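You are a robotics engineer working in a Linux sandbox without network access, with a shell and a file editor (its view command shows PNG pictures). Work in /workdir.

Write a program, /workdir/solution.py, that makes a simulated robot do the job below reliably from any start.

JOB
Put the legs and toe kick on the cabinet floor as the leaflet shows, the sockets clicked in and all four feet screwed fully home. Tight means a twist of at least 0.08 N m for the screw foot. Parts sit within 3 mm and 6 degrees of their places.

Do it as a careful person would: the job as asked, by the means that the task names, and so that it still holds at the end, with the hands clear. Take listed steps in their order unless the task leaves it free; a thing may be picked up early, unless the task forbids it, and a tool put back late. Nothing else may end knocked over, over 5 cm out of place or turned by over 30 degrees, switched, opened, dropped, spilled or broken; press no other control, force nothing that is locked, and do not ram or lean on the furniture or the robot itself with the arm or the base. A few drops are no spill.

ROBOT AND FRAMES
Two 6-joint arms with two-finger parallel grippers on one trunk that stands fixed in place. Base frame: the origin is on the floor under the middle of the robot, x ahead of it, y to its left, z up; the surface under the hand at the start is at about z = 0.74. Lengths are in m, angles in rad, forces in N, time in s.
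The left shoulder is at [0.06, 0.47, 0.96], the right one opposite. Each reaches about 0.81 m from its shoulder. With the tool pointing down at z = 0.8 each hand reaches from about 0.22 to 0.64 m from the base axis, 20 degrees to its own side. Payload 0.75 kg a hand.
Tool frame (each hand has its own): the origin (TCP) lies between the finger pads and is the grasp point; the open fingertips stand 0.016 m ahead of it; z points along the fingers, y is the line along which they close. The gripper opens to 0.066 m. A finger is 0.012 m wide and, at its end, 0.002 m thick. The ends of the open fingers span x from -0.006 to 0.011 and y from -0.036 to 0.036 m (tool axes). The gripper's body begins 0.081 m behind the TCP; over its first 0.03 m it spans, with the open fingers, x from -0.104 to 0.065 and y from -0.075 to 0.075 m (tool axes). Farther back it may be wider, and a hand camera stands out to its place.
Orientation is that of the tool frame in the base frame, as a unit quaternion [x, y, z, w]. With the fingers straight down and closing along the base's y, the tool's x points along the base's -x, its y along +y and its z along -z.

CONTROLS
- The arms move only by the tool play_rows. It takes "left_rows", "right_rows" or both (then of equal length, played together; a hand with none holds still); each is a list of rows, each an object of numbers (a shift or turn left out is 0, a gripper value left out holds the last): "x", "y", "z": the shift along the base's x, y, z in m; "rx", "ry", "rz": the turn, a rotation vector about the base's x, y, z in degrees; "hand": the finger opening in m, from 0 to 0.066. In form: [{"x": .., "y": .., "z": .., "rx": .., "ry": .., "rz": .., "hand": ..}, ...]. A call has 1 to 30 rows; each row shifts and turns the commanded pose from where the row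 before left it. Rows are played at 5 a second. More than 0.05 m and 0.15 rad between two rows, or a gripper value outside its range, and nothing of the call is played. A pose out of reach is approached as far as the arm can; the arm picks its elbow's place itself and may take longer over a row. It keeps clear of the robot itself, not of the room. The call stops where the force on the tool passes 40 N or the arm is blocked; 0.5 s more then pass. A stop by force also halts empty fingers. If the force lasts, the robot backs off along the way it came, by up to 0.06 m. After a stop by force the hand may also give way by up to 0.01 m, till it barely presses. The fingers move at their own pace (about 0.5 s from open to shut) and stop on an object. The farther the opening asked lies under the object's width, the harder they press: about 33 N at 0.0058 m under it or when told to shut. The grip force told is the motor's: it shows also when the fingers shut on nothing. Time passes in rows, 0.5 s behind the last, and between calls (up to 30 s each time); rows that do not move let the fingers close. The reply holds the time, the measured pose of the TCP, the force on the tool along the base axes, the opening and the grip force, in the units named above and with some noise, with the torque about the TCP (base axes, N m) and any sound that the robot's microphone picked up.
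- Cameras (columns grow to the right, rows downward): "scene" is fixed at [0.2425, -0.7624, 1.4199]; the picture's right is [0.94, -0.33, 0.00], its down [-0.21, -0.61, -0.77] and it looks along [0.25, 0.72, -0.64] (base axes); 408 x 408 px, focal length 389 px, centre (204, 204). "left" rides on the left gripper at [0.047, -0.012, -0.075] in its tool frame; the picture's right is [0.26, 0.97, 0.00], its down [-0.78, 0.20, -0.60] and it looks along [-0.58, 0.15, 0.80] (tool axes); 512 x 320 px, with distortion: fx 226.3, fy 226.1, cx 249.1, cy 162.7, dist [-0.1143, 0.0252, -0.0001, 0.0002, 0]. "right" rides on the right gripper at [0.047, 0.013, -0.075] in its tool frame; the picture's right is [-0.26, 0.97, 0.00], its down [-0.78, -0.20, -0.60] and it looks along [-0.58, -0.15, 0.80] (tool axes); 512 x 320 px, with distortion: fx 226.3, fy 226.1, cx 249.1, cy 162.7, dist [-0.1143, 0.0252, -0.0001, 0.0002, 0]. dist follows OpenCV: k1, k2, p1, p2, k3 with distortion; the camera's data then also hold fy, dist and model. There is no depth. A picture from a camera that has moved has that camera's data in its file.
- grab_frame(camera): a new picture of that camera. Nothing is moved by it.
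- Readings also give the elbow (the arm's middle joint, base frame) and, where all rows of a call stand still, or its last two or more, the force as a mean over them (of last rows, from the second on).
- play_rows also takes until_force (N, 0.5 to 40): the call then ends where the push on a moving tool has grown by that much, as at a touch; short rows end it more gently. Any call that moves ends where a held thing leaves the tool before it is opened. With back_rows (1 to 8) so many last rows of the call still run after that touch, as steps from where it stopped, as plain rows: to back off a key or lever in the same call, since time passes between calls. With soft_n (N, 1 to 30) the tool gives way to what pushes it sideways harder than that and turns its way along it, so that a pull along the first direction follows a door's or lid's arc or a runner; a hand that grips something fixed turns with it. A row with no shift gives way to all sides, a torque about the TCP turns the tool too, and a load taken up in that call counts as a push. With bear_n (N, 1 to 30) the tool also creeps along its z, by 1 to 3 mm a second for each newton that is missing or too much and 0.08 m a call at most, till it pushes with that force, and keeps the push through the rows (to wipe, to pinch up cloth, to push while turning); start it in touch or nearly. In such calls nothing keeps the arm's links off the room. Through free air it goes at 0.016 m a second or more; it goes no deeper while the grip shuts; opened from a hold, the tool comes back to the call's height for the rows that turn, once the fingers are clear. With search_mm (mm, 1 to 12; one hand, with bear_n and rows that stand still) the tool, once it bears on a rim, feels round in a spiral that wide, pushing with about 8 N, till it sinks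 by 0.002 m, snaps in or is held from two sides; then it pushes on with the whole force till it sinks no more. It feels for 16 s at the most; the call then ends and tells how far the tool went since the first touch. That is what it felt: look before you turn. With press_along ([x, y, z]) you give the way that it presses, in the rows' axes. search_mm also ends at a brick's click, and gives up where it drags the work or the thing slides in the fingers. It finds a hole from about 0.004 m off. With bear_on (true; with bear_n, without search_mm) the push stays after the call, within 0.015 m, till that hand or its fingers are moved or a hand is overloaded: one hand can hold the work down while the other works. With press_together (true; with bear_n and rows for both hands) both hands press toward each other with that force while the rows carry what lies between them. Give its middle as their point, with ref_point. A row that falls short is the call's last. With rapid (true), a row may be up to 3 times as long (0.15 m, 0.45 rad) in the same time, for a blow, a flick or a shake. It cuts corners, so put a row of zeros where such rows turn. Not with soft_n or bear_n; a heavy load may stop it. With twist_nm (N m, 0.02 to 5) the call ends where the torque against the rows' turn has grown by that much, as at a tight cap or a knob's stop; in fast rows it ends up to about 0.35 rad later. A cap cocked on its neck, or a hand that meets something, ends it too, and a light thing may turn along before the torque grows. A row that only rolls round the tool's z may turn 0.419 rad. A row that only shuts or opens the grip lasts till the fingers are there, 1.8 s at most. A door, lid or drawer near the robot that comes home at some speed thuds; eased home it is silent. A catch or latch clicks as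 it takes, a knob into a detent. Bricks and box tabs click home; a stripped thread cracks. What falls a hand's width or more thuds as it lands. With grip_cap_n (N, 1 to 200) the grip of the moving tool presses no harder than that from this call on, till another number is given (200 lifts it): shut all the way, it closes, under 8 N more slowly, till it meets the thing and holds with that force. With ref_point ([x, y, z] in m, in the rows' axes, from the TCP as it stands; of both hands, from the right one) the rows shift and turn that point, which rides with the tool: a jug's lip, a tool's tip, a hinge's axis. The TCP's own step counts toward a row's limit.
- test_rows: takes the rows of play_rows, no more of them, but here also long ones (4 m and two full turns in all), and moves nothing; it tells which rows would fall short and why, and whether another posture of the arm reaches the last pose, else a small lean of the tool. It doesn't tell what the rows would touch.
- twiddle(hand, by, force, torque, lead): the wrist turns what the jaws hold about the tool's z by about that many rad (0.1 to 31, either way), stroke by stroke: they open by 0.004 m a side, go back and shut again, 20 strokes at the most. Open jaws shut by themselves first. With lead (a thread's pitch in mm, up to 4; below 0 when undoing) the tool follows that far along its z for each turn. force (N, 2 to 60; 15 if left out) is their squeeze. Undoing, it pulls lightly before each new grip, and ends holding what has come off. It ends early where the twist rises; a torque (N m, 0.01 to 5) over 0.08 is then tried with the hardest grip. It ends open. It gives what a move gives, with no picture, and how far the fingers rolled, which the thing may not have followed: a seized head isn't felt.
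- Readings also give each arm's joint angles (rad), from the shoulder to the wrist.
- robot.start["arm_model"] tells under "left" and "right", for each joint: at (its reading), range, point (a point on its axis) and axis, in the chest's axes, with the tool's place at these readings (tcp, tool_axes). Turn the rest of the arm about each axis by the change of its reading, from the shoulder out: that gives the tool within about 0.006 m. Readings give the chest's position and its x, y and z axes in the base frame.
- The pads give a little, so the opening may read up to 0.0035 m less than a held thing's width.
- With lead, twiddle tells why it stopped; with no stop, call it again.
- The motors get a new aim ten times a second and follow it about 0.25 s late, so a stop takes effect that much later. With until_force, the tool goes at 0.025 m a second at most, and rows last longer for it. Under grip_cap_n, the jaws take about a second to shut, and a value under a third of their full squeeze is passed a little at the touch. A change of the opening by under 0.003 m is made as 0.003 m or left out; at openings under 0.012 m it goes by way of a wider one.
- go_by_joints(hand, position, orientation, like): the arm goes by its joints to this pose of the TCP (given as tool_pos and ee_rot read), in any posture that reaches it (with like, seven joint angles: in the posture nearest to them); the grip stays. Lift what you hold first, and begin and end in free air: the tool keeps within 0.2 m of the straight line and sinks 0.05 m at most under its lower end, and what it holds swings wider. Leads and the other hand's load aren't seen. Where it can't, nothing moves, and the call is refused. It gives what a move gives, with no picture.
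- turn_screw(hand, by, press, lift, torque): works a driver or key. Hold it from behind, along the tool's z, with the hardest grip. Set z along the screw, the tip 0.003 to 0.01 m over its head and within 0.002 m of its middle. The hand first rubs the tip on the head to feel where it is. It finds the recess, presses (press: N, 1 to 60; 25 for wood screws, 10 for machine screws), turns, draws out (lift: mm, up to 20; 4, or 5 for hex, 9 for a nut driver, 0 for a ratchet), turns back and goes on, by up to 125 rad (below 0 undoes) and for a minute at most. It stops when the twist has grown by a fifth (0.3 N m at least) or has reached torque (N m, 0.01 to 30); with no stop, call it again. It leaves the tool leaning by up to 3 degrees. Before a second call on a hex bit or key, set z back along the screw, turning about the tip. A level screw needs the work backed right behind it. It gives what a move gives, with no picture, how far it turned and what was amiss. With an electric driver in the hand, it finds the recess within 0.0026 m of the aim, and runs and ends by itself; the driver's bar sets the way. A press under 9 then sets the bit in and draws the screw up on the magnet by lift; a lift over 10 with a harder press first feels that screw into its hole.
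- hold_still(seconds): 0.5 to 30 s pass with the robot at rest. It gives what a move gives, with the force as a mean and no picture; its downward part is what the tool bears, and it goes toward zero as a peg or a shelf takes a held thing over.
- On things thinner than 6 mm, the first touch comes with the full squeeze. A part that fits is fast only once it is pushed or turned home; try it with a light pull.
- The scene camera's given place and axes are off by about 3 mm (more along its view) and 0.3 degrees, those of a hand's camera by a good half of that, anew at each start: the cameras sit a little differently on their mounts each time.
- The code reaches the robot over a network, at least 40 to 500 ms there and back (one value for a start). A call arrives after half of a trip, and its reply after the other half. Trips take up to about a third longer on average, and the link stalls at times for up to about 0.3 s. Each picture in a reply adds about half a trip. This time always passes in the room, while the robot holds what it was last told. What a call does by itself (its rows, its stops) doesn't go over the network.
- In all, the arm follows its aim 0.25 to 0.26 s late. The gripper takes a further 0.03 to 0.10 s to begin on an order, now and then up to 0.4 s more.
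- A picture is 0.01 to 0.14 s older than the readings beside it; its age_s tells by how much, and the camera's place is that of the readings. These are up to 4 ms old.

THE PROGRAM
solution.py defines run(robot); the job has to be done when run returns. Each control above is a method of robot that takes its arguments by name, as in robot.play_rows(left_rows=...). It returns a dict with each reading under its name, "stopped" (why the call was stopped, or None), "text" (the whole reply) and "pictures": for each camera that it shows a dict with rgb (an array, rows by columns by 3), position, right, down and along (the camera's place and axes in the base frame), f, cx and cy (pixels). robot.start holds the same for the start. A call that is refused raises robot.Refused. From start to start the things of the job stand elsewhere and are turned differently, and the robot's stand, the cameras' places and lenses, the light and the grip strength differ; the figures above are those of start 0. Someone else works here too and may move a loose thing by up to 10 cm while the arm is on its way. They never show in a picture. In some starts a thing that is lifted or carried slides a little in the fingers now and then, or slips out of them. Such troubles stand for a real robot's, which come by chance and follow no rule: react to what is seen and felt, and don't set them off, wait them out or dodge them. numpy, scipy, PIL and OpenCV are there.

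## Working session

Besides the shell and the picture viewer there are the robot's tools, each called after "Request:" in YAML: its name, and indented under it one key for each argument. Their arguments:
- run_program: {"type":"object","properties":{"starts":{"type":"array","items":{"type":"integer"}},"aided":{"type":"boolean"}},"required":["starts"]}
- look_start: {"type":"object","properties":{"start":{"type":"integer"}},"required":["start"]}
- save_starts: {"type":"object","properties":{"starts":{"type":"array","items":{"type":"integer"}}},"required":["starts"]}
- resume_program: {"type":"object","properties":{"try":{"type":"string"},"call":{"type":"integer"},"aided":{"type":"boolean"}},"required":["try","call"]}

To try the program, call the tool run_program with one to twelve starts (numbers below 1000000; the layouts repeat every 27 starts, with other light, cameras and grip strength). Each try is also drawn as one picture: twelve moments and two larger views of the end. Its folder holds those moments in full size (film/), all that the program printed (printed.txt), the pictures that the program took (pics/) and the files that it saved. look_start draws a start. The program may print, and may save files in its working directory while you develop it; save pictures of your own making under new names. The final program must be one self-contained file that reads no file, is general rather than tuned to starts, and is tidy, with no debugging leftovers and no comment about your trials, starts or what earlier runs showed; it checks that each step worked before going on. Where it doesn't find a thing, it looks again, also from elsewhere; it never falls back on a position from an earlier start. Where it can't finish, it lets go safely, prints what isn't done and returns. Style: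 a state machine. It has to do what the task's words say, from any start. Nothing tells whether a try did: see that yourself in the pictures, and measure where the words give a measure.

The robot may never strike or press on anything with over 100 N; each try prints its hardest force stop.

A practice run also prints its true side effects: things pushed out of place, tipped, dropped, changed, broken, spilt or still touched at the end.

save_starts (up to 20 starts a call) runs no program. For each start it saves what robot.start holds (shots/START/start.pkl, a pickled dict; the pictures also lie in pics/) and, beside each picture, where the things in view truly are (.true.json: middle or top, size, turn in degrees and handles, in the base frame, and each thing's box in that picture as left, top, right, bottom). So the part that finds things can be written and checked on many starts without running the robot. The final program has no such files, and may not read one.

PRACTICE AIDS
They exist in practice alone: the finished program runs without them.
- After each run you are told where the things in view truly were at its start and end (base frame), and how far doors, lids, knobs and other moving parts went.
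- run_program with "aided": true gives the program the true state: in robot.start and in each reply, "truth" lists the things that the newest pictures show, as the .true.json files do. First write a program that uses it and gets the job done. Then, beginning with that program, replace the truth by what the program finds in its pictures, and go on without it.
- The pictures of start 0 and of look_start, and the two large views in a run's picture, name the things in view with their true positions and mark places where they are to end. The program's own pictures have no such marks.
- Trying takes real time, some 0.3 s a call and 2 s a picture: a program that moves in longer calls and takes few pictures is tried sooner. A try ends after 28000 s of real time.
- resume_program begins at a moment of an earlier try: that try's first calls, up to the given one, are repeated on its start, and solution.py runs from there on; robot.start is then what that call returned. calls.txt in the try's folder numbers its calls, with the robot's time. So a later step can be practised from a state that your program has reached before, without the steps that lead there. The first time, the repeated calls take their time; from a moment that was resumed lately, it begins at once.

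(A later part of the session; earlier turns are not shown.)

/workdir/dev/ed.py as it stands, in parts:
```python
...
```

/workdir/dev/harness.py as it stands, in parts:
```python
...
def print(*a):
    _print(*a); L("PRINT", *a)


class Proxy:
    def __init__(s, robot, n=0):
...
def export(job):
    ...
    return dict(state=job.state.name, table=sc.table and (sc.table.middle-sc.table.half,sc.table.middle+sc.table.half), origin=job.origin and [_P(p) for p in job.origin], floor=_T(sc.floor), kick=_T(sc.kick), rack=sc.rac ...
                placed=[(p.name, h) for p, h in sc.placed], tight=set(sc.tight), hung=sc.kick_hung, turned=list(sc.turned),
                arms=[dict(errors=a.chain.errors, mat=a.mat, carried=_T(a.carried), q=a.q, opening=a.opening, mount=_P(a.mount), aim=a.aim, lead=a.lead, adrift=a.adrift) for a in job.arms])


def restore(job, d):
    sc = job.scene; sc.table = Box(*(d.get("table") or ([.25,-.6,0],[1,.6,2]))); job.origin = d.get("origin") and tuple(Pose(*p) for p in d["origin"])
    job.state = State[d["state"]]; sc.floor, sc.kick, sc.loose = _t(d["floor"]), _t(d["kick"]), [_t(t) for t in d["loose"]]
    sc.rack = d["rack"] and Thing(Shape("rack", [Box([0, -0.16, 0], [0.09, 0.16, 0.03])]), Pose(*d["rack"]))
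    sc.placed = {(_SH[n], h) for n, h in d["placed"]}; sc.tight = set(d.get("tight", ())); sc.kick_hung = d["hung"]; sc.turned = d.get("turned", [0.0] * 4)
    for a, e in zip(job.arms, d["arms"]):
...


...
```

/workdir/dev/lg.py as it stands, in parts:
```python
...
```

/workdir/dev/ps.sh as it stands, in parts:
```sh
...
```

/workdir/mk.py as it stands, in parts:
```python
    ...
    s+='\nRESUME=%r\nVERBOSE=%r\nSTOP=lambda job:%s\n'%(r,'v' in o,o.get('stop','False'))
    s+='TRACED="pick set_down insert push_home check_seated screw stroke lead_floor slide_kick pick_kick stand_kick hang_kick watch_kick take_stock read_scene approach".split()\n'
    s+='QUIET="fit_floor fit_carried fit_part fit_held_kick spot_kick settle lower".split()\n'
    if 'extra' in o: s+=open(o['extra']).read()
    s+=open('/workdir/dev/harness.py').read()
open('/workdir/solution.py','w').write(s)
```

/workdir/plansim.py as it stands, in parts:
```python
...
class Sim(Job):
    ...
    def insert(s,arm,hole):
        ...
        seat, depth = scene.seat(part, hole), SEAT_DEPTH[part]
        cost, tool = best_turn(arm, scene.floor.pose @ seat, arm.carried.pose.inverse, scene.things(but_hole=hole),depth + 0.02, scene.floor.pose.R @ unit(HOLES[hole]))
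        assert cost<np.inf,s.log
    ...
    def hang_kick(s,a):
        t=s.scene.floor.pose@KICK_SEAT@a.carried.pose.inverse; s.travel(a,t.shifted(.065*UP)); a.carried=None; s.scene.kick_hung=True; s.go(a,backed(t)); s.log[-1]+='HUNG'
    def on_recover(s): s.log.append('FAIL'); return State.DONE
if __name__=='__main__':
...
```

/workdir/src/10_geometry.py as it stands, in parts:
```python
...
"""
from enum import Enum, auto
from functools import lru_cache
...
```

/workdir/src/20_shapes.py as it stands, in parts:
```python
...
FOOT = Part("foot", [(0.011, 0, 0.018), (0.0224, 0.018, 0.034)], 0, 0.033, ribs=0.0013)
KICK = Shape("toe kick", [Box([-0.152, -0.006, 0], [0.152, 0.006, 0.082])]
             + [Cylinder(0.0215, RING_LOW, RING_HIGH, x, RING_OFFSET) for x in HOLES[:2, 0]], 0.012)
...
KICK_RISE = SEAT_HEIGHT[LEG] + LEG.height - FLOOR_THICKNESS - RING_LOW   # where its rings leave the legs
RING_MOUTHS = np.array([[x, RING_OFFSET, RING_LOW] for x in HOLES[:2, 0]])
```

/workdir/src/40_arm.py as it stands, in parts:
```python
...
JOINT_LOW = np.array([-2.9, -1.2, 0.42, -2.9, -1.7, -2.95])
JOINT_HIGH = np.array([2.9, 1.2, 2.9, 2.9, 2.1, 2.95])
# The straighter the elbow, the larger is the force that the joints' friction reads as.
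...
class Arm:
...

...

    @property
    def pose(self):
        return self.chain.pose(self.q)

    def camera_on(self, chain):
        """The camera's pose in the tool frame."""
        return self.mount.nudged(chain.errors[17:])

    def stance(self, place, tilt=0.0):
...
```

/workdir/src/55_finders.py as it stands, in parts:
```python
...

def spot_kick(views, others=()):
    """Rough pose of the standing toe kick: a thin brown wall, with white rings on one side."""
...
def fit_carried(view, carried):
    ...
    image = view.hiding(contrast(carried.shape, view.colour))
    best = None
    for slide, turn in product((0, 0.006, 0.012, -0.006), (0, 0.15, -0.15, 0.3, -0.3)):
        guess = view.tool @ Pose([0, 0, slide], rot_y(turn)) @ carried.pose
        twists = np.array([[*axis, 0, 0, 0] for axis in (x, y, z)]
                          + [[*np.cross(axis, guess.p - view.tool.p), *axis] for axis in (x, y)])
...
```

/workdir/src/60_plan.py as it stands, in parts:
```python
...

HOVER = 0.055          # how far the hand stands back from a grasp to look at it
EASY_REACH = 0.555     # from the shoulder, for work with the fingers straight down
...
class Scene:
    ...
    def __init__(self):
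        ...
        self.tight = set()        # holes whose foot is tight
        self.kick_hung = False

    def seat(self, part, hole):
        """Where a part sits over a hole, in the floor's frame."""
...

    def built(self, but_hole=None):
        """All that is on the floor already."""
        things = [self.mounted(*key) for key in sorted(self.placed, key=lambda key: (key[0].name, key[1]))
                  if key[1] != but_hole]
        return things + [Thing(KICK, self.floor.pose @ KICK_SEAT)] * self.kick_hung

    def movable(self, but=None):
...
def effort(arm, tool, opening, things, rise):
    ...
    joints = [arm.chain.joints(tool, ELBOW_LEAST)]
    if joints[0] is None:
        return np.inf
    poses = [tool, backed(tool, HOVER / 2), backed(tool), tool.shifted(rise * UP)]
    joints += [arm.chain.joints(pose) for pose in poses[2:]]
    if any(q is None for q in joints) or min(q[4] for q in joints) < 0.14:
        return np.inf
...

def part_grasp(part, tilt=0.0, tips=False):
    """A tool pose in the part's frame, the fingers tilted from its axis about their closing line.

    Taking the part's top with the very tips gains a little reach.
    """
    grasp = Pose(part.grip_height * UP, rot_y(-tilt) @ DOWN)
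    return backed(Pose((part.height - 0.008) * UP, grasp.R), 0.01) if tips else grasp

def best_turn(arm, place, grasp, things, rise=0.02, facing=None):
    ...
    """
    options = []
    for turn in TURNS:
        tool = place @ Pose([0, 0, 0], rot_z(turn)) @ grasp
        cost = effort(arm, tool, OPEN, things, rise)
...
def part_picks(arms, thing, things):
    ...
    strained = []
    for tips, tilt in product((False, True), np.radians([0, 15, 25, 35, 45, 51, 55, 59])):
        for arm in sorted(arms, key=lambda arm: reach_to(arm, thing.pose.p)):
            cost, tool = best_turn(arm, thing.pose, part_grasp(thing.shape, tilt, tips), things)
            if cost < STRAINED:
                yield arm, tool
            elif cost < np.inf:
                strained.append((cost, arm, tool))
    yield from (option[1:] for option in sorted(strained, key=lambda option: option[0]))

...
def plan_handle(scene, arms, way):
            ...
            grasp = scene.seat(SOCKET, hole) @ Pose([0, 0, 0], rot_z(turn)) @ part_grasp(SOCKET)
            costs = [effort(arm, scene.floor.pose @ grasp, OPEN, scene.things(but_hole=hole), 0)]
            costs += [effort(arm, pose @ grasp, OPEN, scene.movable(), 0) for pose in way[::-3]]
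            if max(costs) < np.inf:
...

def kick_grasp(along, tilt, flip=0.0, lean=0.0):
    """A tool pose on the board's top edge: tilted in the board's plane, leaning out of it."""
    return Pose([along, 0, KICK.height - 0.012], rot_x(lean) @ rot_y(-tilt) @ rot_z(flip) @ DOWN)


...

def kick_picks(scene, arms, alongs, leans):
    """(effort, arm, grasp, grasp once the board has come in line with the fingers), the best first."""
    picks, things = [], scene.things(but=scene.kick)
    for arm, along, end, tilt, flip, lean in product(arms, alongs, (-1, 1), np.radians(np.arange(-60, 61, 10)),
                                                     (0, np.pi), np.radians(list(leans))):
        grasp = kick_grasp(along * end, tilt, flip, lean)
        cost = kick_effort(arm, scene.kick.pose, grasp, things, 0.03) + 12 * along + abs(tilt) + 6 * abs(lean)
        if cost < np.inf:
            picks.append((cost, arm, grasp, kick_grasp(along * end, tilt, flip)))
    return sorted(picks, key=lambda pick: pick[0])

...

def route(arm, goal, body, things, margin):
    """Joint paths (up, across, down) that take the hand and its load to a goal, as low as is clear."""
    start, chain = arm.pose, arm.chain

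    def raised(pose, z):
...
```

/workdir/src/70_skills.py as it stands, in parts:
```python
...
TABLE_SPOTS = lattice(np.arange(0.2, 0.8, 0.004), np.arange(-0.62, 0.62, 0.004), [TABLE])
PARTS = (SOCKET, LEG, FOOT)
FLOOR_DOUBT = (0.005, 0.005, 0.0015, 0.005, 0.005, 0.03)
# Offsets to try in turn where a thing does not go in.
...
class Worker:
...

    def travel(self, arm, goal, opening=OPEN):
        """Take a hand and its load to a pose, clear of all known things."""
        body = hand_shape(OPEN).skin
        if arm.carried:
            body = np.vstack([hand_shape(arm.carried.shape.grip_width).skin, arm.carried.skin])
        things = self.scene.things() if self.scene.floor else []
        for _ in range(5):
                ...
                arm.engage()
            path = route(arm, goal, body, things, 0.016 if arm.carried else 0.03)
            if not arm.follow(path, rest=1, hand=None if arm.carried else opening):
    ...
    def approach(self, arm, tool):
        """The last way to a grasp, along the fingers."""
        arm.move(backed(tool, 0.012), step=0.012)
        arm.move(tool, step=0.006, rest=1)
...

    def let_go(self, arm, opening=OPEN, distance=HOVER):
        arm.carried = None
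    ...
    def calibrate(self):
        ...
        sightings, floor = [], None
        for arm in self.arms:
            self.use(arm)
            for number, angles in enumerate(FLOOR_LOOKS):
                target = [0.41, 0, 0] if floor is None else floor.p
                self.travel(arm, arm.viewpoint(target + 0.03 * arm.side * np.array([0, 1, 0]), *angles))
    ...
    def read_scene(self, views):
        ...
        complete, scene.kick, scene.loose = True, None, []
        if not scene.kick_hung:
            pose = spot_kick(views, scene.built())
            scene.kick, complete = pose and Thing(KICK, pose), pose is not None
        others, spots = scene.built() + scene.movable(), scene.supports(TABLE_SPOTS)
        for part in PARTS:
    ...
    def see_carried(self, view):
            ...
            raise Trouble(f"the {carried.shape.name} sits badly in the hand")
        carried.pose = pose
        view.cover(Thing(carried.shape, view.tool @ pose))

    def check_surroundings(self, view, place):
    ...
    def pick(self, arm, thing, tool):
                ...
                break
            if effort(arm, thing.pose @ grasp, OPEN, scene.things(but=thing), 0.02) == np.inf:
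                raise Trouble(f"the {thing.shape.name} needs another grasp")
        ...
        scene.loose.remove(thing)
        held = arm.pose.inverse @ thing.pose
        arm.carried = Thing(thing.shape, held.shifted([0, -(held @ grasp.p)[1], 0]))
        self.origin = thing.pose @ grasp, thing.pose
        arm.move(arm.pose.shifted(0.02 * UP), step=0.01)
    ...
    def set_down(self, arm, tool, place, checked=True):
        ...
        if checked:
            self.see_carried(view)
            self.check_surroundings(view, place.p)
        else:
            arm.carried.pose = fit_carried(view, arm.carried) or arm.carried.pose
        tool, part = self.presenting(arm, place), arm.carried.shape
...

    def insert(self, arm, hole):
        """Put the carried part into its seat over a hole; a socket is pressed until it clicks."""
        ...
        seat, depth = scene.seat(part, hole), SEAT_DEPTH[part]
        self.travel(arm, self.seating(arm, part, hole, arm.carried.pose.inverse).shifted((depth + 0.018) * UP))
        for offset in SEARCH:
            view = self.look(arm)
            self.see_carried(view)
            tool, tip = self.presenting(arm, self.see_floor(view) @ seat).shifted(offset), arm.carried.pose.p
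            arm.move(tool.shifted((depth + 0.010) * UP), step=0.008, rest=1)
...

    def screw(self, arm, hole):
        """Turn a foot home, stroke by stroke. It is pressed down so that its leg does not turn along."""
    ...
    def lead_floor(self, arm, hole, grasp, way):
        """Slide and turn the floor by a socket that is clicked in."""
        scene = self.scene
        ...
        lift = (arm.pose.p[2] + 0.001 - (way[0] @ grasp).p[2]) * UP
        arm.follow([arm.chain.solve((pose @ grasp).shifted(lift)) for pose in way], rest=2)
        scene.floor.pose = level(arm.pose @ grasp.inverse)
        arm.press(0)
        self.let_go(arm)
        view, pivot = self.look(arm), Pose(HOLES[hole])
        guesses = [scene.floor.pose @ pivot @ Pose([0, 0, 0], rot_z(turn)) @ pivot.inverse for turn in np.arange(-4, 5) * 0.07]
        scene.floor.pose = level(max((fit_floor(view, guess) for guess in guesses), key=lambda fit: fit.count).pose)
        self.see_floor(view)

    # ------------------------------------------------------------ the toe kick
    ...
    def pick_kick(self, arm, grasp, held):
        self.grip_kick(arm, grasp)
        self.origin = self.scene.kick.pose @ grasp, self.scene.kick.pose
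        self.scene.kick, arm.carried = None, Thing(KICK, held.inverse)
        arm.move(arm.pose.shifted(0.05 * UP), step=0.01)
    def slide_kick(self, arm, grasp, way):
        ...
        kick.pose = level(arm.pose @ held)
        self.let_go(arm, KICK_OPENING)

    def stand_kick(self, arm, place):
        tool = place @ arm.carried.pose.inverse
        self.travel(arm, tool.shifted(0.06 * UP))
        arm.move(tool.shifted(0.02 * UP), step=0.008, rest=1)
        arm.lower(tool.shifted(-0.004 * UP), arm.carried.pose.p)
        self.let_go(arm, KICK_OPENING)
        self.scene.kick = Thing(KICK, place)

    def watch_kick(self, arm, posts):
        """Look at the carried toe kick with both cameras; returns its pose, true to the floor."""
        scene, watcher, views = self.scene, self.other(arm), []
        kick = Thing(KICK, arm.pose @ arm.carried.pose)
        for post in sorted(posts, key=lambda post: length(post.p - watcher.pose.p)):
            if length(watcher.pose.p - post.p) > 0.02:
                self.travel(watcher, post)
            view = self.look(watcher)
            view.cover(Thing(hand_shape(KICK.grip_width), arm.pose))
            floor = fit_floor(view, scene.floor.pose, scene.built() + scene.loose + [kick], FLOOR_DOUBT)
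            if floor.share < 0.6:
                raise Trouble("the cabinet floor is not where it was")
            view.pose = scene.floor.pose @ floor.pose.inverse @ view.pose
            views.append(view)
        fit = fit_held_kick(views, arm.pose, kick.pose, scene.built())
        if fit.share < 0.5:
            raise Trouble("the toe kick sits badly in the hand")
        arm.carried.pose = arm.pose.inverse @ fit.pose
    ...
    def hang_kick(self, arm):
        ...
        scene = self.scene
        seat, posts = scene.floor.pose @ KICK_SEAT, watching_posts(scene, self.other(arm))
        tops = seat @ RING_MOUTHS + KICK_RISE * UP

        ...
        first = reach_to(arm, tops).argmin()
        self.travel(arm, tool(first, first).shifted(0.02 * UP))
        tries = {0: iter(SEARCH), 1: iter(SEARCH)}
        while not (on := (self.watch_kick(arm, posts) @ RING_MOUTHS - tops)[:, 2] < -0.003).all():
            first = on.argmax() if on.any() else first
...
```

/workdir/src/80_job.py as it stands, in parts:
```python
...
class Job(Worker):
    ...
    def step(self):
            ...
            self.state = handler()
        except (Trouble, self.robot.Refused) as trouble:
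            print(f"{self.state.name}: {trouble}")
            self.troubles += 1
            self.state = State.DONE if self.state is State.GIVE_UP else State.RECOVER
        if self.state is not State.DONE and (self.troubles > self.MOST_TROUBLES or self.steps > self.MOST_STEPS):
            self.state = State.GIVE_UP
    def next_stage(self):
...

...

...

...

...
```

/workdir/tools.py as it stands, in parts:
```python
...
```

```bash
cd /workdir; cat > /tmp/e.py <<'EOF'
exec(open('/workdir/dev/ed.py').read())
sub(0,"JOINT_HIGH = np.array([2.9, 1.2, 2.9, 2.9, 2.1, 2.95])","JOINT_HIGH = np.array([2.9, 1.24, 2.9, 2.9, 2.1, 2.95])\nSHOULDER_MOST = 1.21")
sub(0,"""    if joints[0] is None:
        return np.inf
    poses""","""    if joints[0] is None or joints[0][1] > SHOULDER_MOST:
        return np.inf
    poses""")
sub(0,"min(q[4] for q in joints) < 0.14","min(q[4] for q in joints) < 0.12")
sub(0,"def part_grasp(part, tilt=0.0, tips=False):","def part_grasp(part, tilt=0.0, short=0.0):")
sub(0,"    Taking the part's top with the very tips gains a little reach.","    Stopping short, to take the part's top with the very tips, gains a little reach.")
sub(0,"grasp.R), 0.01) if tips else grasp","grasp.R), short) if short else grasp")
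sub(0,"""    for tips, tilt in product((False, True), np.radians([0, 15, 25, 35, 45, 51, 55, 59])):
        for arm in sorted(arms, key=lambda arm: reach_to(arm, thing.pose.p)):
            cost, tool = best_turn(arm, thing.pose, part_grasp(thing.shape, tilt, tips), things)
            if cost < STRAINED:
                yield arm, tool
            elif cost < np.inf:
                strained.append((cost, arm, tool))
""","""    for short, tilt in product((0, 0.01, 0.013, 0.016), np.radians([0, 15, 25, 35, 45, 51, 55, 59, 62, 65])):
        for arm in sorted(arms, key=lambda arm: reach_to(arm, thing.pose.p)):
            cost, tool = best_turn(arm, thing.pose, part_grasp(thing.shape, tilt, short), things)
            if cost < STRAINED and short < 0.012:
                yield arm, tool
            elif cost < np.inf:
                strained.append((cost % STRAINED + 200 * short, arm, tool))
""")
sub(0,'''def kick_grasp(along, tilt, flip=0.0, lean=0.0):
    """A tool pose on the board's top edge: tilted in the board's plane, leaning out of it."""
    return Pose([along, 0, KICK.height - 0.012], rot_x(lean) @ rot_y(-tilt) @ rot_z(flip) @ DOWN)
''','''def kick_grasp(along, tilt, flip=0.0, lean=0.0, depth=0.012):
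    """A tool pose below the board's top edge: tilted in the board's plane, leaning out of it."""
    return Pose([along, 0, KICK.height - depth], rot_x(lean) @ rot_y(-tilt) @ rot_z(flip) @ DOWN)
''')
EOF
python /tmp/e.py; cat > /tmp/t4.py <<'EOF'
exec(open('/workdir/dev/replay.py').read())
job,v=at('037_start24',463); sc=job.scene
leg=[t for t in sc.loose if t.shape is LEG][0]; print(fmt(leg), reach_to(job.arms[0],leg.pose.p), job.arms[0].chain.errors[10:17]*1e3)
for a,t in part_picks(job.arms,leg,[sc.floor]+sc.built()): print(a.name,fmt(t),a.chain.solve(t)*1e3, 'short',((t.inverse@leg.pose)@[0,0,.077])*1e3)
job,v=at('037_start26',380); sc=job.scene; print(fmt(sc.kick))
for depth in (0.012,0.006):
  for back in (0,0.006):
    out=[]
    for arm,along,tilt,flip,lean in product(job.arms,np.arange(-.06,.061,.01),np.radians(np.arange(-50,51,10)),(0,np.pi),np.radians([-52,-46,-40,-32,-24])):
        g=backed(kick_grasp(along,tilt,flip,lean,depth),back); c=kick_effort(arm,sc.kick.pose,g,sc.things(but=sc.kick),.03)
        if c<np.inf: out.append((round(arm.chain.solve(sc.kick.pose@g)[2],2),arm.name,round(along*1e3),round(np.degrees(tilt)),round(np.degrees(lean))))
    print(depth,back,len(out),[tuple(map(str,o)) for o in sorted(out)[::-1][:4]])
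EOF
python /tmp/t4.py
```

```text
leg@<[695.1  38.6 739.5] y0.0 l0.0> 0.7696664813927451 [-1.3 -0.4 -2.1  4.7 -1.   2.   1. ]
left <[687.2  43.1 820.8] y150.0 l65.0> [-625.6 1207.4  728.6  909.2  169.  -983.2] short [-0.  0. 10.]
left <[684.9  44.4 822. ] y150.0 l65.0> [ -626.   1188.6   763.   1022.9   160.2 -1097.8] short [-0.  0. 13.]
left <[685.1  44.3 822.7] y150.0 l62.0> [-625.3 1195.9  712.4  545.6  229.6 -620.6] short [ 0.  0. 13.]
left <[682.5  45.8 823.3] y150.0 l65.0> [ -626.5  1170.8   795.5  1145.8   153.4 -1221.5] short [ 0.  0. 16.]
left <[682.8  45.6 824.1] y150.0 l62.0> [-625.7 1176.8  746.9  593.6  216.7 -669.5] short [ 0.  0. 16.]
left <[683.2  45.4 824.8] y150.0 l59.0> [-624.9 1190.7  683.7  368.4  307.2 -444.3] short [ 0.  0. 16.]
toe kick@<[669.    1.2 740. ] y86.7 l0.0>
0.012 0 24 [('0.77', 'left', '50', '-20', '-52'), ('0.77', 'left', '50', '-20', '-52'), ('0.76', 'right', '-50', '20', '-52'), ('0.72', 'right', '-20', '40', '-52')]
0.012 0.006 44 [('0.84', 'left', '40', '-30', '-52'), ('0.84', 'left', '40', '-30', '-52'), ('0.83', 'left', '50', '-20', '-52'), ('0.83', 'left', '50', '-20', '-52')]
0.006 0 34 [('0.79', 'left', '40', '-30', '-52'), ('0.79', 'left', '40', '-30', '-52'), ('0.78', 'left', '50', '-20', '-52'), ('0.78', 'left', '50', '-20', '-52')]
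0.006 0.006 71 [('0.84', 'left', '40', '-30', '-52'), ('0.84', 'left', '40', '-30', '-52'), ('0.83', 'left', '50', '-20', '-52'), ('0.83', 'left', '50', '-20', '-52')]
```

```bash
cd /workdir; cat > /tmp/e.py <<'EOF'
exec(open('/workdir/dev/ed.py').read())
sub(0,'''def kick_grasp(along, tilt, flip=0.0, lean=0.0, depth=0.012):
    """A tool pose below the board's top edge: tilted in the board's plane, leaning out of it."""
    return Pose([along, 0, KICK.height - depth], rot_x(lean) @ rot_y(-tilt) @ rot_z(flip) @ DOWN)
''','''def kick_grasp(along, tilt, flip=0.0, lean=0.0, short=0.0):
    """A tool pose on the board's top edge: tilted in the board's plane, leaning out of it."""
    return backed(Pose([along, 0, KICK.height - 0.012], rot_x(lean) @ rot_y(-tilt) @ rot_z(flip) @ DOWN), short)
''')
sub(0,'''def kick_picks(scene, arms, alongs, leans):''','''def kick_picks(scene, arms, alongs, leans, shorts=(0.0,)):''')
sub(0,'''    for arm, along, end, tilt, flip, lean in product(arms, alongs, (-1, 1), np.radians(np.arange(-60, 61, 10)),
                                                     (0, np.pi), np.radians(list(leans))):
        grasp = kick_grasp(along * end, tilt, flip, lean)
        cost = kick_effort(arm, scene.kick.pose, grasp, things, 0.03) + 12 * along + abs(tilt) + 6 * abs(lean)
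        if cost < np.inf:
            picks.append((cost, arm, grasp, kick_grasp(along * end, tilt, flip)))
''','''    for arm, along, end, tilt, flip, lean, side, short in product(
            arms, alongs, (-1, 1), np.radians(np.arange(-60, 61, 10)), (0, np.pi), np.radians(leans), (-1, 1), shorts):
        grasp = kick_grasp(along * end, tilt, flip, lean * side, short)
        cost = kick_effort(arm, scene.kick.pose, grasp, things, 0.03) + 12 * along + abs(tilt) + 6 * lean + 100 * short
        if cost < np.inf and (along or end > 0) and (lean or side > 0):
            picks.append((cost, arm, grasp, kick_grasp(along * end, tilt, flip, 0, short)))
''')
sub(0,"scene, slight = self.scene, (0, -5, 5)","scene, slight = self.scene, (0, 5)")
sub(0,"(0, 0.025, 0.045, 0.06), np.outer([16, 24, 32, 40, 46], [-1, 1]).flat)","(0, 0.025, 0.045, 0.06), (16, 24, 32, 40, 46, 52), (0, 0.006))")
sub(0,'''    options = []
    for turn in TURNS:
        tool = place''','''    away, options = place.p - arm.chain.shoulder.p, []
    for turn in TURNS + np.arctan2(away[1], away[0]) - (place @ grasp).yaw:
        tool = place''')
# carried leg
sub(0,'''    best = None
    for slide, turn in product((0, 0.006, 0.012, -0.006), (0, 0.15, -0.15, 0.3, -0.3)):
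        guess = view.tool @ Pose([0, 0, slide], rot_y(turn)) @ carried.pose
''','''    axis, best = carried.pose.R[:, 2], None
    centred = Pose(carried.pose.p * [1, 0, 1], matrix_of(np.cross(axis, axis * [1, 0, 1])) @ carried.pose.R)
    for slide, turn in product((0, 0.006, 0.012, -0.006), (0, 0.15, -0.15, 0.3, -0.3)):
        guess = view.tool @ Pose([0, 0, slide], rot_y(turn)) @ centred
''')
sub(0,'''        held = arm.pose.inverse @ thing.pose
        arm.carried = Thing(thing.shape, held.shifted([0, -(held @ grasp.p)[1], 0]))
''','''        arm.carried = Thing(thing.shape, arm.pose.inverse @ thing.pose)
''')
sub(0,'''        self.travel(arm, self.seating(arm, part, hole, arm.carried.pose.inverse).shifted((depth + 0.018) * UP))
        for offset in SEARCH:
            view = self.look(arm)
            self.see_carried(view)
''','''        above = self.seating(arm, part, hole, arm.carried.pose.inverse).shifted((depth + 0.018) * UP)
        for offset in SEARCH:
            if part is LEG:
                self.travel(arm, self.beside(arm, above))
                self.see_carried(self.look(arm))
            self.travel(arm, above)
            view = self.look(arm)
            if part is not LEG:
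                self.see_carried(view)
            view.cover(Thing(part, view.tool @ arm.carried.pose))
''')
sub(0,'''        carried.pose = pose
        view.cover(Thing(carried.shape, view.tool @ pose))
''','''        carried.pose = pose
''')
sub(0,'''            self.see_carried(view)
            self.check_surroundings(view, place.p)
''','''            self.see_carried(view)
            view.cover(Thing(arm.carried.shape, view.tool @ arm.carried.pose))
            self.check_surroundings(view, place.p)
''')
sub(0,'''    def insert(self, arm, hole):''','''    def beside(self, arm, tool):
        """A pose near one over a socket, where a black leg is not seen against the black socket."""
        poses = [tool @ Pose(shift) for shift in ([-0.05, 0, 0], [0, 0.06, 0], [0, -0.06, 0], [-0.03, 0, -0.09])]
        return max((pose for pose in poses + [tool] if arm.chain.joints(pose, ELBOW_STRETCHED) is not None or pose is tool),
                   key=lambda pose: min(gap(pose @ self.body(arm), self.scene.things()), 0.02))

    def insert(self, arm, hole):''')
sub(0,'''    def travel(self, arm, goal, opening=OPEN):
        """Take a hand and its load to a pose, clear of all known things."""
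        body = hand_shape(OPEN).skin
        if arm.carried:
            body = np.vstack([hand_shape(arm.carried.shape.grip_width).skin, arm.carried.skin])
''','''    def travel(self, arm, goal, opening=OPEN):
        """Take a hand and its load to a pose, clear of all known things."""
''')
sub(0,"route(arm, goal, body, things, 0.016 if arm.carried else 0.03)","route(arm, goal, things, 0.016 if arm.carried else 0.03)")
sub(0,"def route(arm, goal, body, things, margin):","def route(arm, goal, things, margin):")
sub(0,"    start, chain = arm.pose, arm.chain\n","    start, chain, body = arm.pose, arm.chain, arm.body\n")
sub(0,"gap(pose @ self.body(arm), self.scene.things())","gap(pose @ arm.body, self.scene.things())")
sub(0,'''    def camera_on(self, chain):''','''    @property
    def body(self):
        """Points on the hand and its load, in the tool frame."""
        if not self.carried:
            return hand_shape(OPEN).skin
        return np.vstack([hand_shape(self.carried.shape.grip_width).skin, self.carried.skin])

    def camera_on(self, chain):''')
sub(0,'''        arm.follow([arm.chain.solve((pose @ grasp).shifted(lift)) for pose in way], rest=2)
        scene.floor.pose = level(arm.pose @ grasp.inverse)
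        arm.press(0)
        self.let_go(arm)
        view, pivot = self.look(arm), Pose(HOLES[hole])
        guesses = [scene.floor.pose @ pivot @ Pose([0, 0, 0], rot_z(turn)) @ pivot.inverse for turn in np.arange(-4, 5) * 0.07]
        scene.floor.pose = level(max((fit_floor(view, guess) for guess in guesses), key=lambda fit: fit.count).pose)
        self.see_floor(view)
''','''        pivot = Pose(HOLES[hole])
        for first in range(0, len(way), 6):
            stopped = arm.follow([arm.chain.solve((pose @ grasp).shifted(lift)) for pose in way[first:first + 6]], rest=2)
            view, expected, fits = self.look(arm), level(arm.pose @ grasp.inverse), []
            for slip in np.arange(-3, 4) * 0.06:
                scene.floor.pose = expected @ pivot @ Pose([0, 0, 0], rot_z(slip)) @ pivot.inverse
                fits.append(fit_floor(view, scene.floor.pose, scene.built(), FLOOR_DOUBT))
            scene.floor.pose = level(max(fits, key=lambda fit: fit.count).pose)
            if stopped or length(scene.floor.pose.p - expected.p) > 0.015:
                break
        arm.press(0)
        self.let_go(arm)
        self.see_floor(self.look(arm))
''')
sub(0,'''"""Slide and turn the floor by a socket that is clicked in."""''','''"""Slide and turn the floor by a socket that is clicked in, for as long as it keeps to the way."""''')
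EOF
python /tmp/e.py; python /tmp/t4.py | head -8; dev/ps.sh | grep "!K\|FAIL\|l-\?[1-5][0-9] \|rror"
```

```text
leg@<[695.1  38.6 739.5] y0.0 l0.0> 0.7696664813927451 [-1.3 -0.4 -2.1  4.7 -1.   2.   1. ]
toe kick@<[669.    1.2 740. ] y86.7 l0.0>
0.012 0 94 [('0.89', 'left', '40', '-30', '-52'), ('0.89', 'left', '40', '-30', '-52'), ('0.88', 'left', '50', '-20', '-52'), ('0.88', 'left', '50', '-20', '-52')]
0.012 0.006 141 [('0.94', 'right', '-50', '30', '-46'), ('0.94', 'right', '-50', '30', '-46'), ('0.94', 'left', '40', '-30', '-52'), ('0.94', 'left', '40', '-30', '-52')]
0.006 0 44 [('0.84', 'left', '40', '-30', '-52'), ('0.84', 'left', '40', '-30', '-52'), ('0.83', 'left', '50', '-20', '-52'), ('0.83', 'left', '50', '-20', '-52')]
0.006 0.006 94 [('0.89', 'left', '40', '-30', '-52'), ('0.89', 'left', '40', '-30', '-52'), ('0.88', 'left', '50', '-20', '-52'), ('0.88', 'left', '50', '-20', '-52')]
0 8s 19 ops LKICK[s45 t-29 l-27 ]>(55,33,59) L
4 9s 22 ops LFLOOR(36,-4,-79) RKICK[s-25 t29 l-33 ]>(55,-21,90) R
8 7s 21 ops RFLOOR(39,2,-95) LKICK[s45 t-20 l-29 ]>(55,30,90) L
10 5s 22 ops RFLOOR(38,0,-90) LKSLIDE[l3]>(64,27) q0.72!K LKICK[s-30 t29 l4 ]>(52,27,-90) L
15 6s 22 ops RFLOOR(39,-2,-85) RKSLIDE[l3]>(64,-27) q0.75!K RKICK[s30 t-29 l4 ]>(60,-39,-105) R
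17 7s 21 ops LFLOOR(38,0,-90) RKICK[s60 t-10 l45 ]>(43,-33,-90) R
18 9s 20 ops LFLOOR(36,-3,-85) LKICK[s0 t0 l24 ]>(55,21,-105) L
21 7s 18 ops RKICK[s-45 t20 l-29 ]>(58,-33,90) R
24 7s 20 ops LFLOOR(36,0,-90) RKICK[s60 t-50 l3 ]>(60,-36,-105) Ll55 q0.65!K>(30,3) R
26 11s 21 ops LFLOOR(35,-5,-80) LKICK[s45 t-20 l-47 ]>(51,18,90) LKICK[s0 t10 l0 ]HUNG
```

```bash
cd /workdir; grep -n "backed\|rise" src/*.py | cut -c1-190
```

```text
src/60_plan.py:66:def backed(tool, distance=HOVER):
src/60_plan.py:74:def effort(arm, tool, opening, things, rise):
src/60_plan.py:79:    poses = [tool, backed(tool, HOVER / 2), backed(tool), tool.shifted(rise * UP)]
src/60_plan.py:97:    return backed(Pose((part.height - 0.008) * UP, grasp.R), short) if short else grasp
src/60_plan.py:100:def best_turn(arm, place, grasp, things, rise=0.02, facing=None):
src/60_plan.py:108:        cost = effort(arm, tool, OPEN, things, rise)
src/60_plan.py:168:        hands = [Thing(hand_shape(OPEN), pose) for pose in (tool, backed(tool))]
src/60_plan.py:227:    return backed(Pose([along, 0, KICK.height - 0.012], rot_x(lean) @ rot_y(-tilt) @ rot_z(flip) @ DOWN), short)
src/60_plan.py:235:def kick_effort(arm, pose, grasp, things, rise):
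src/60_plan.py:241:    return effort(arm, tool, kick_opening(grasp), things + [rings], rise)
src/70_skills.py:60:        arm.move(backed(tool, 0.012), step=0.012)
src/70_skills.py:68:        for rise in (0, 0.004):
src/70_skills.py:69:            self.approach(arm, tool.shifted(rise * UP))
src/70_skills.py:81:        path = next(filter(None, (arm.line(arm.pose, backed(arm.pose, distance * share)) for share in (1, 0.6, 0.3))), [])
src/70_skills.py:149:            seats = [scene.mounted(part, hole).pose.p + rise * UP for hole in scene.open_holes(part) for rise in (0, 0.008)]
src/70_skills.py:185:            self.travel(arm, backed(thing.pose @ grasp))
src/70_skills.py:300:        above = backed(self.seating(arm, FOOT, hole, part_grasp(FOOT)))
src/70_skills.py:339:        self.travel(arm, backed(scene.floor.pose @ grasp))
src/70_skills.py:366:        for pose in (arm.viewpoint(kick.pose @ (grasp.p * [0.6, 0, 0]), 0.98, 10, -20), backed(kick.pose @ grasp)):
```

```bash
cd /workdir; cat > /tmp/e.py <<'EOF'
exec(open('/workdir/dev/ed.py').read())
import re
sub(0,'''def backed(tool, distance=HOVER):
    return tool @ Pose([0, 0, -distance])
''','''def backed(tool, distance):
    return tool @ Pose([0, 0, -distance])


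def over(tool, height=HOVER):
    return tool.shifted(height * UP)
''')
sub(0,"HOVER = 0.055          # how far the hand stands back from a grasp to look at it","HOVER = 0.055          # how high the hand stands over a grasp to look at it")
sub(0,'''def effort(arm, tool, opening, things, rise):
    """How awkward it is to come to a tool pose, along the fingers and from above; inf if impossible."""
    joints = [arm.chain.joints(tool, ELBOW_LEAST)]
    if joints[0] is None or joints[0][1] > SHOULDER_MOST:
        return np.inf
    poses = [tool, backed(tool, HOVER / 2), backed(tool), tool.shifted(rise * UP)]
    joints += [arm.chain.joints(pose) for pose in poses[2:]]
    if any(q is None for q in joints) or min(q[4] for q in joints) < 0.12:
        return np.inf
    room = gap(np.array([pose @ hand_shape(opening).skin for pose in poses]), things)
    if room < LEAST_GAP:
        return np.inf
    q = joints[0]
''','''def effort(arm, tool, opening, things):
    """How awkward it is to come to a tool pose from above; inf if impossible."""
    q = arm.chain.joints(tool, ELBOW_LEAST)
    if q is None or q[1] > SHOULDER_MOST or q[4] < WRIST_LEAST or arm.chain.joints(over(tool, 0.07)) is None:
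        return np.inf
    room = gap(np.array([over(tool, height) @ hand_shape(opening).skin for height in (0, HOVER / 2, HOVER)]), things)
    if room < LEAST_GAP:
        return np.inf
''')
sub(0,"SHOULDER_MOST = 1.21","SHOULDER_MOST, WRIST_LEAST = 1.21, 0.11")
sub(0,"def best_turn(arm, place, grasp, things, rise=0.02, facing=None):","def best_turn(arm, place, grasp, things, facing=None):")
sub(0,"effort(arm, tool, OPEN, things, rise)","effort(arm, tool, OPEN, things)")
sub(0,"(tool, backed(tool))]","(tool, over(tool))]")
sub(0,"def kick_effort(arm, pose, grasp, things, rise):","def kick_effort(arm, pose, grasp, things):")
sub(0,"things + [rings], rise)","things + [rings])")
f='/workdir/src/60_plan.py'; s=open(f).read()
s=re.sub(r'(kick_effort\([^\n]*?), 0(\.\d+)?\)',r'\1)',s)
s=s.replace("scene.things(but_hole=hole), 0)]","scene.things(but_hole=hole))]").replace("scene.movable(), 0) for","scene.movable()) for")
open(f,'w').write(s)
sub(0,"scene.things(but=thing), 0.02) == np.inf","scene.things(but=thing)) == np.inf")
sub(0,"""scene.things(but_hole=hole),
                               SEAT_DEPTH[part] + 0.02, scene.floor.pose.R""","""scene.things(but_hole=hole),
                               scene.floor.pose.R""")
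sub('/workdir/plansim.py',"depth + 0.02, scene.floor","scene.floor")
s=open('/workdir/plansim.py').read().replace('backed(','over('); open('/workdir/plansim.py','w').write(s)
sub(0,'''        """The last way to a grasp, along the fingers."""
        arm.move(backed(tool, 0.012), step=0.012)''','''        """The last way down to a grasp."""
        arm.move(over(tool, 0.012), step=0.012)''')
sub(0,"self.approach(arm, tool.shifted(rise * UP))","self.approach(arm, over(tool, rise))")
sub(0,'''    def let_go(self, arm, opening=OPEN, distance=HOVER):''','''    def let_go(self, arm, opening=OPEN):''')
sub(0,"backed(arm.pose, distance * share)","over(arm.pose, HOVER * share)")
f='/workdir/src/70_skills.py'; s=open(f).read().replace('backed(','over(')
s=re.sub(r'(\w[\w.]*)\.shifted\((-?[\d.]+) \* UP\)',r'over(\1, \2)',s)
s=re.sub(r'(tool|goal)\.shifted\(\((\w+ [+-] [\d.]+)\) \* UP\)',r'over(\1, \2)',s)
s=s.replace("tool(first, first)over(","XX")
open(f,'w').write(s)
sub(0,"self.seating(arm, part, hole, arm.carried.pose.inverse).shifted((depth + 0.018) * UP)","over(self.seating(arm, part, hole, arm.carried.pose.inverse), depth + 0.018)")
sub(0,"tool(first, first).shifted(0.02 * UP)","over(tool(first, first), 0.02)")
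sub(0,"arm.move(arm.pose.shifted(0.02 * UP), step=0.008, rest=1)\n        arm.engage()\n","arm.move(over(arm.pose, 0.02), step=0.008, rest=1)\n")

# the toe kick: watching and checking
sub(0,'''    def watch_kick(self, arm, posts):
        """Look at the carried toe kick with both cameras; returns its pose, true to the floor."""
        scene, watcher, views = self.scene, self.other(arm), []
        kick = Thing(KICK, arm.pose @ arm.carried.pose)
        for post in sorted(posts, key=lambda post: length(post.p - watcher.pose.p)):
            if length(watcher.pose.p - post.p) > 0.02:
                self.travel(watcher, post)
            view = self.look(watcher)
            view.cover(Thing(hand_shape(KICK.grip_width), arm.pose))
            floor = fit_floor(view, scene.floor.pose, scene.built() + scene.loose + [kick], FLOOR_DOUBT)
            if floor.share < 0.6:
                raise Trouble("the cabinet floor is not where it was")
            view.pose = scene.floor.pose @ floor.pose.inverse @ view.pose
            views.append(view)
        fit = fit_held_kick(views, arm.pose, kick.pose, scene.built())
        if fit.share < 0.5:
''','''    def watch(self, watcher, held=()):
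        """Two views of the front legs from the side, placed true to the floor."""
        scene, views = self.scene, []
        for post in sorted(watching_posts(scene, watcher), key=lambda post: length(post.p - watcher.pose.p)):
            if length(watcher.pose.p - post.p) > 0.02:
                self.travel(watcher, post)
            view = self.look(watcher)
            view.cover(Thing(hand_shape(KICK.grip_width), self.other(watcher).pose))
            floor = fit_floor(view, scene.floor.pose, scene.built() + scene.loose + list(held), FLOOR_DOUBT)
            if floor.share < 0.6:
                raise Trouble("the cabinet floor is not where it was")
            view.pose = scene.floor.pose @ floor.pose.inverse @ view.pose
            views.append(view)
        return views

    def watch_kick(self, arm):
        """The pose of the carried toe kick, as the other hand sees it."""
        kick = Thing(KICK, arm.pose @ arm.carried.pose)
        fit = fit_held_kick(self.watch(self.other(arm), [kick]), arm.pose, kick.pose, self.scene.built())
        if fit.share < 0.5:
''')
sub(0,"""        seat, posts = scene.floor.pose @ KICK_SEAT, watching_posts(scene, self.other(arm))
""","""        seat = scene.floor.pose @ KICK_SEAT
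""")
sub(0,"self.watch_kick(arm, posts)","self.watch_kick(arm)")
sub(0,'''        self.let_go(arm, KICK_OPENING)
        self.park(self.other(arm))''','''        self.let_go(arm, KICK_OPENING)

    def check_kick(self):
        """Look whether the toe kick is all the way down; if not, it counts as loose again."""
        scene = self.scene
        watcher, seat = max(self.arms, key=lambda arm: (arm.pose.p[2] < 1) * abs(arm.pose.p[1])), scene.floor.pose @ KICK_SEAT
        self.use(watcher)
        pose = fit_hung_kick(seat, self.watch(watcher), scene.parts())
        scene.kick_down = scene.kick_hung = pose is not None and abs(pose @ KICK_ENDS - seat @ KICK_ENDS).max() < 0.003
        if pose is None:
            raise Trouble("the toe kick is not on the legs")
        if not scene.kick_down:
            scene.kick = Thing(KICK, pose)
''')
sub(0,'''def spot_kick(views, others=()):''','''def fit_hung_kick(seat, views, others):
    """The pose of the toe kick if it is on the legs, all the way down or not."""
    fits = [fit_kick(seat.shifted(height * UP), views, others, FREE_TWISTS, (0.002, 0.002, 0.005, 0.04, 0.03, 0.01))
            for height in np.arange(0, KICK_RISE, 0.009)]
    fit = max(fits, key=lambda fit: fit.count)
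    return fit.pose if fit.share > 0.55 else None


def spot_kick(views, others=()):''')
sub(0,"RING_MOUTHS = ","KICK_ENDS = np.array([[x, 0, 0.02] for x in HOLES[:2, 0]])\nRING_MOUTHS = ")
sub(0,'''        self.kick_hung = False

''','''        self.kick_hung = self.kick_down = False   # it is on the legs; it was seen to be all the way down

''')
sub(0,'''    def built(self, but_hole=None):
        """All that is on the floor already."""
        things = [self.mounted(*key) for key in sorted(self.placed, key=lambda key: (key[0].name, key[1]))
                  if key[1] != but_hole]
        return things + [Thing(KICK, self.floor.pose @ KICK_SEAT)] * self.kick_hung
''','''    def parts(self, but_hole=None):
        return [self.mounted(part, hole) for part, hole in product(PARTS, range(4))
                if (part, hole) in self.placed and hole != but_hole]

    def built(self, but_hole=None):
        """All that is on the floor already."""
        return self.parts(but_hole) + [Thing(KICK, self.floor.pose @ KICK_SEAT)] * self.kick_hung
''')
sub(0,"PARTS = (SOCKET, LEG, FOOT)\n","")
sub(0,"KICK = Shape(","PARTS = (SOCKET, LEG, FOOT)\nKICK = Shape(")
sub(0,'''        if not scene.kick_hung:
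            pose = spot_kick(views, scene.built())
            scene.kick, complete = pose and Thing(KICK, pose), pose is not None
''','''        if not scene.kick_hung and not scene.open_holes(LEG):
            scene.kick_hung = fit_hung_kick(scene.floor.pose @ KICK_SEAT, views, scene.parts()) is not None
        if not scene.kick_hung:
            pose = spot_kick(views, scene.built())
            scene.kick, complete = pose and Thing(KICK, pose), pose is not None
''')
sub(0,'''        self.origin = self.scene.kick.pose @ grasp, self.scene.kick.pose
''','''        if self.scene.floor.distance(self.scene.kick.pose.p) > 0.02:
            self.origin = None, self.scene.kick.pose
''')
sub(0,'''        tool = place @ arm.carried.pose.inverse
        self.travel(arm, over(tool, 0.06))''','''        self.origin = tool, _ = place @ arm.carried.pose.inverse, place
        self.travel(arm, over(tool, 0.06))''')
sub(0,'''        if self.scene.kick is None:
            raise Trouble("the toe kick is not found")
        if not self.bring_floor_near():''','''        if self.scene.kick_hung:
            self.check_kick()
        elif self.scene.kick is None:
            raise Trouble("the toe kick is not found")
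        elif not self.bring_floor_near():''')
sub(0,"(not scene.kick_hung, State.KICK)","(not scene.kick_down, State.KICK)")
sub(0,'''        for arm in self.arms:
            self.park(arm)
        return State.DONE
''','''        """Look over the finished work and take the hands away."""
        scene = self.scene
        for arm in sorted(self.arms, key=lambda arm: abs(arm.pose.p[1])):
            self.use(arm)
            views = self.watch(arm)
            for hole in range(4):
                if self.arm_for(hole) is arm and not self.is_home(views, hole):
                    scene.tight.remove(hole)
            self.park(arm)
        return State.DONE if len(scene.tight) == 4 else State.FEET
''')
sub(0,'''    def on_give_up(self):
        return State.DONE
''','''    def on_give_up(self):
        """Set down what is held, take the hands away and tell what is left to do."""
        for arm, action in product(self.arms, (self.free_hand, self.lay_down, self.park)):
            with suppress(Exception):
                action(arm)
        scene = self.scene
        left = [f"{len(scene.open_holes(part))} {part.name}(s) not in place" for part in PARTS if scene.open_holes(part)]
        left += ["toe kick not in place"] * (not scene.kick_down)
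        left += [f"{4 - len(scene.tight)} foot(s) not tight"] * (len(scene.tight) < 4)
        print("Not done:", ", ".join(left or ["the last look over the work"]))
        return State.DONE
''')
sub(0,"from enum import","from contextlib import suppress\nfrom enum import")
sub(0,'''        except (Trouble, self.robot.Refused) as trouble:
            print(f"{self.state.name}: {trouble}")
            self.troubles += 1
            self.state = State.DONE if self.state is State.GIVE_UP else State.RECOVER
''','''        except Exception as trouble:   # also a refused call, or a picture that nothing can be made of
            print(f"{self.state.name}: {trouble}")
            self.troubles += 1
            self.state = State.RECOVER
''')
sub(0,'''    def arm_for(self, hole):''','''    def lay_down(self, arm):
        """Lower what a hand still holds on to whatever is under it."""
        if arm.carried:
            arm.lower(over(arm.pose, TABLE - (arm.pose @ arm.body)[:, 2].min()), np.zeros(3))
            self.let_go(arm)

    def arm_for(self, hole):''')
sub(0,'''    def screw(self, arm, hole):''','''    def is_home(self, views, hole):
        """Whether these views, placed true to the floor, show a foot at its full depth."""
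        seat = self.scene.mounted(FOOT, hole).pose
        fit = fit_part(FOOT, seat, views, spread=(0.002, 0.002, 0.005))
        return fit.share > 0.35 and abs(fit.pose.p - seat.p)[2] < 0.0035

    def screw(self, arm, hole):''')
H='/workdir/dev/harness.py'
sub(H,'hung=sc.kick_hung,','hung=sc.kick_hung, down=sc.kick_down,')
sub(H,'sc.kick_hung = d["hung"];','sc.kick_hung = d["hung"]; sc.kick_down = d.get("down", d["hung"]);')
sub(H,'tuple(Pose(*p) for p in d["origin"])','tuple(p and Pose(*p) for p in d["origin"])')
sub(H,'''    _print(*a); L("PRINT", *a)
''','''    _print(*a); L("PRINT", *a)
    import sys
    if sys.exc_info()[0] not in (None, Trouble): L(_tb.format_exc()); _print("  BUG", sys.exc_info()[0].__name__)
''')
sub('/workdir/mk.py','watch_kick take_stock','watch_kick check_kick is_home take_stock')
sub('/workdir/mk.py','fit_held_kick spot_kick','fit_held_kick fit_hung_kick spot_kick')
sub('/workdir/plansim.py',"s.scene.kick_hung=True;","s.scene.kick_hung=s.scene.kick_down=True;")
sub('/workdir/plansim.py',"    def on_recover(s)","    def on_check(s): return State.DONE\n    def on_recover(s)")
EOF
python /tmp/e.py; grep -n "shifted(.*UP\|effort(" src/60_plan.py src/70_skills.py src/80_job.py | cut -c1-170;  python /tmp/t4.py 2>&1 | head -7; dev/ps.sh | grep "!K\|FAIL\|l-\?[1-5][0-9] \|rror\|:"
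```

```text
src/60_plan.py:73:    return tool.shifted(height * UP)
src/60_plan.py:80:def effort(arm, tool, opening, things):
src/60_plan.py:109:        cost = effort(arm, tool, OPEN, things)
src/60_plan.py:217:            costs = [effort(arm, scene.floor.pose @ grasp, OPEN, scene.things(but_hole=hole))]
src/60_plan.py:218:            costs += [effort(arm, pose @ grasp, OPEN, scene.movable()) for pose in way[::-3]]
src/60_plan.py:236:def kick_effort(arm, pose, grasp, things):
src/60_plan.py:242:    return effort(arm, tool, kick_opening(grasp), things + [rings])
src/60_plan.py:248:    options = [(kick_effort(arm, seat, grasp, things) + abs(tilt), arm, grasp) for arm in arms
src/60_plan.py:257:    options = [(cost + kick_effort(arm, pose, grasp, things), arm, grasp) for cost, arm, grasp in grasps]
src/60_plan.py:267:        cost = kick_effort(arm, scene.kick.pose, grasp, things) + 12 * along + abs(tilt) + 6 * lean + 100 * short
src/60_plan.py:280:            if all(kick_effort(arm, pose, grasp, [scene.floor] + scene.built()) < np.inf for pose in way[::-3]):
src/60_plan.py:308:        setting = [(extra - picks[0][0] + kick_effort(arm, pose, held, others), arm, grasp, held)
src/60_plan.py:312:            cost += extra + min([more + kick_effort(taker, pose, final, others) for more, taker, final in grasps],
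src/60_plan.py:336:            higher = pose.shifted(max(z - pose.p[2], 0) * UP + pull * inward)
src/70_skills.py:195:            if effort(arm, thing.pose @ grasp, OPEN, scene.things(but=thing)) == np.inf:
src/70_skills.py:393:        if arm.move(arm.pose.shifted(kick.pose.R @ way[0].R.T @ (way[-1].p - way[0].p) + 0.001 * UP), step=0.01, rest=2):
leg@<[695.1  38.6 739.5] y0.0 l0.0> 0.7696664813927451 [-1.3 -0.4 -2.1  4.7 -1.   2.   1. ]
left <[687.6  43.7 820.8] y145.7 l65.0> [-601.2 1203.1  737.3   42.7  119.9  -78.3] short [ 0.  0. 10.]
left <[685.6  45.  822.7] y145.7 l62.0> [-601.3 1191.5  721.3   33.2  199.9  -68.9] short [ 0. -0. 13.]
left <[685.9  44.8 823.2] y145.7 l59.0> [-601.3 1206.9  655.6   29.5  302.5  -65.2] short [-0.  0. 13.]
left <[683.4  46.5 824.1] y145.7 l62.0> [-601.3 1172.5  755.3   34.6  184.7  -70.3] short [ 0. -0. 16.]
left <[683.7  46.3 824.8] y145.7 l59.0> [-601.3 1186.1  692.9   30.1  286.   -65.8] short [ 0.  0. 16.]
toe kick@<[669.    1.2 740. ] y86.7 l0.0>
0 7s 19 ops LKICK[s25 t-29 l-33 ]>(55,33,59) L
4 8s 22 ops LFLOOR(36,-4,-79) RKICK[s-25 t29 l-33 ]>(55,-21,90) R
8 7s 21 ops RFLOOR(39,2,-95) LKICK[s45 t-20 l-29 ]>(55,30,90) L
10 5s 22 ops RFLOOR(38,0,-90) LKSLIDE[l3]>(64,27) q0.72!K LKICK[s-30 t29 l4 ]>(52,27,-90) L
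15 5s 22 ops RFLOOR(39,-2,-85) RKSLIDE[l3]>(64,-27) q0.75!K RKICK[s30 t-29 l4 ]>(60,-39,-105) R
17 6s 21 ops LFLOOR(38,0,-90) RKICK[s60 t-10 l45 ]>(43,-33,-90) R
18 7s 20 ops LFLOOR(36,-3,-85) LKICK[s0 t0 l24 ]>(55,21,-105) L
21 6s 18 ops RKICK[s-45 t20 l-29 ]>(58,-33,90) R
24 7s 20 ops LFLOOR(36,0,-90) RKICK[s60 t-50 l3 ]>(60,-36,-105) Ll59 q0.75!K>(30,3) R
26 11s 21 ops LFLOOR(35,-5,-80) LKICK[s28 t-29 l-43 ]>(51,18,90) LKICK[s0 t10 l0 ]HUNG
```

```bash
cd /workdir; cat > /tmp/e.py <<'EOF'
exec(open('/workdir/dev/ed.py').read())
sub(0,'''        watcher, seat = max(self.arms, key=lambda arm: (arm.pose.p[2] < 1) * abs(arm.pose.p[1])), scene.floor.pose @ KICK_SEAT
''','''        seat = scene.floor.pose @ KICK_SEAT
        watcher = min(self.arms, key=lambda arm: min(length(post.p - arm.pose.p) for post in watching_posts(scene, arm)))
''')
sub(0,'''        return State.DONE if len(scene.tight) == 4 else State.FEET
''','''        if len(scene.tight) < 4:
            raise Trouble("a foot is not fully home")
        return State.DONE
''')
EOF
python /tmp/e.py; python mk.py v "stop=job.troubles>5"; python -m pyflakes solution.py 2>&1 | head
```

```text
python3.13: No module named pyflakes
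```

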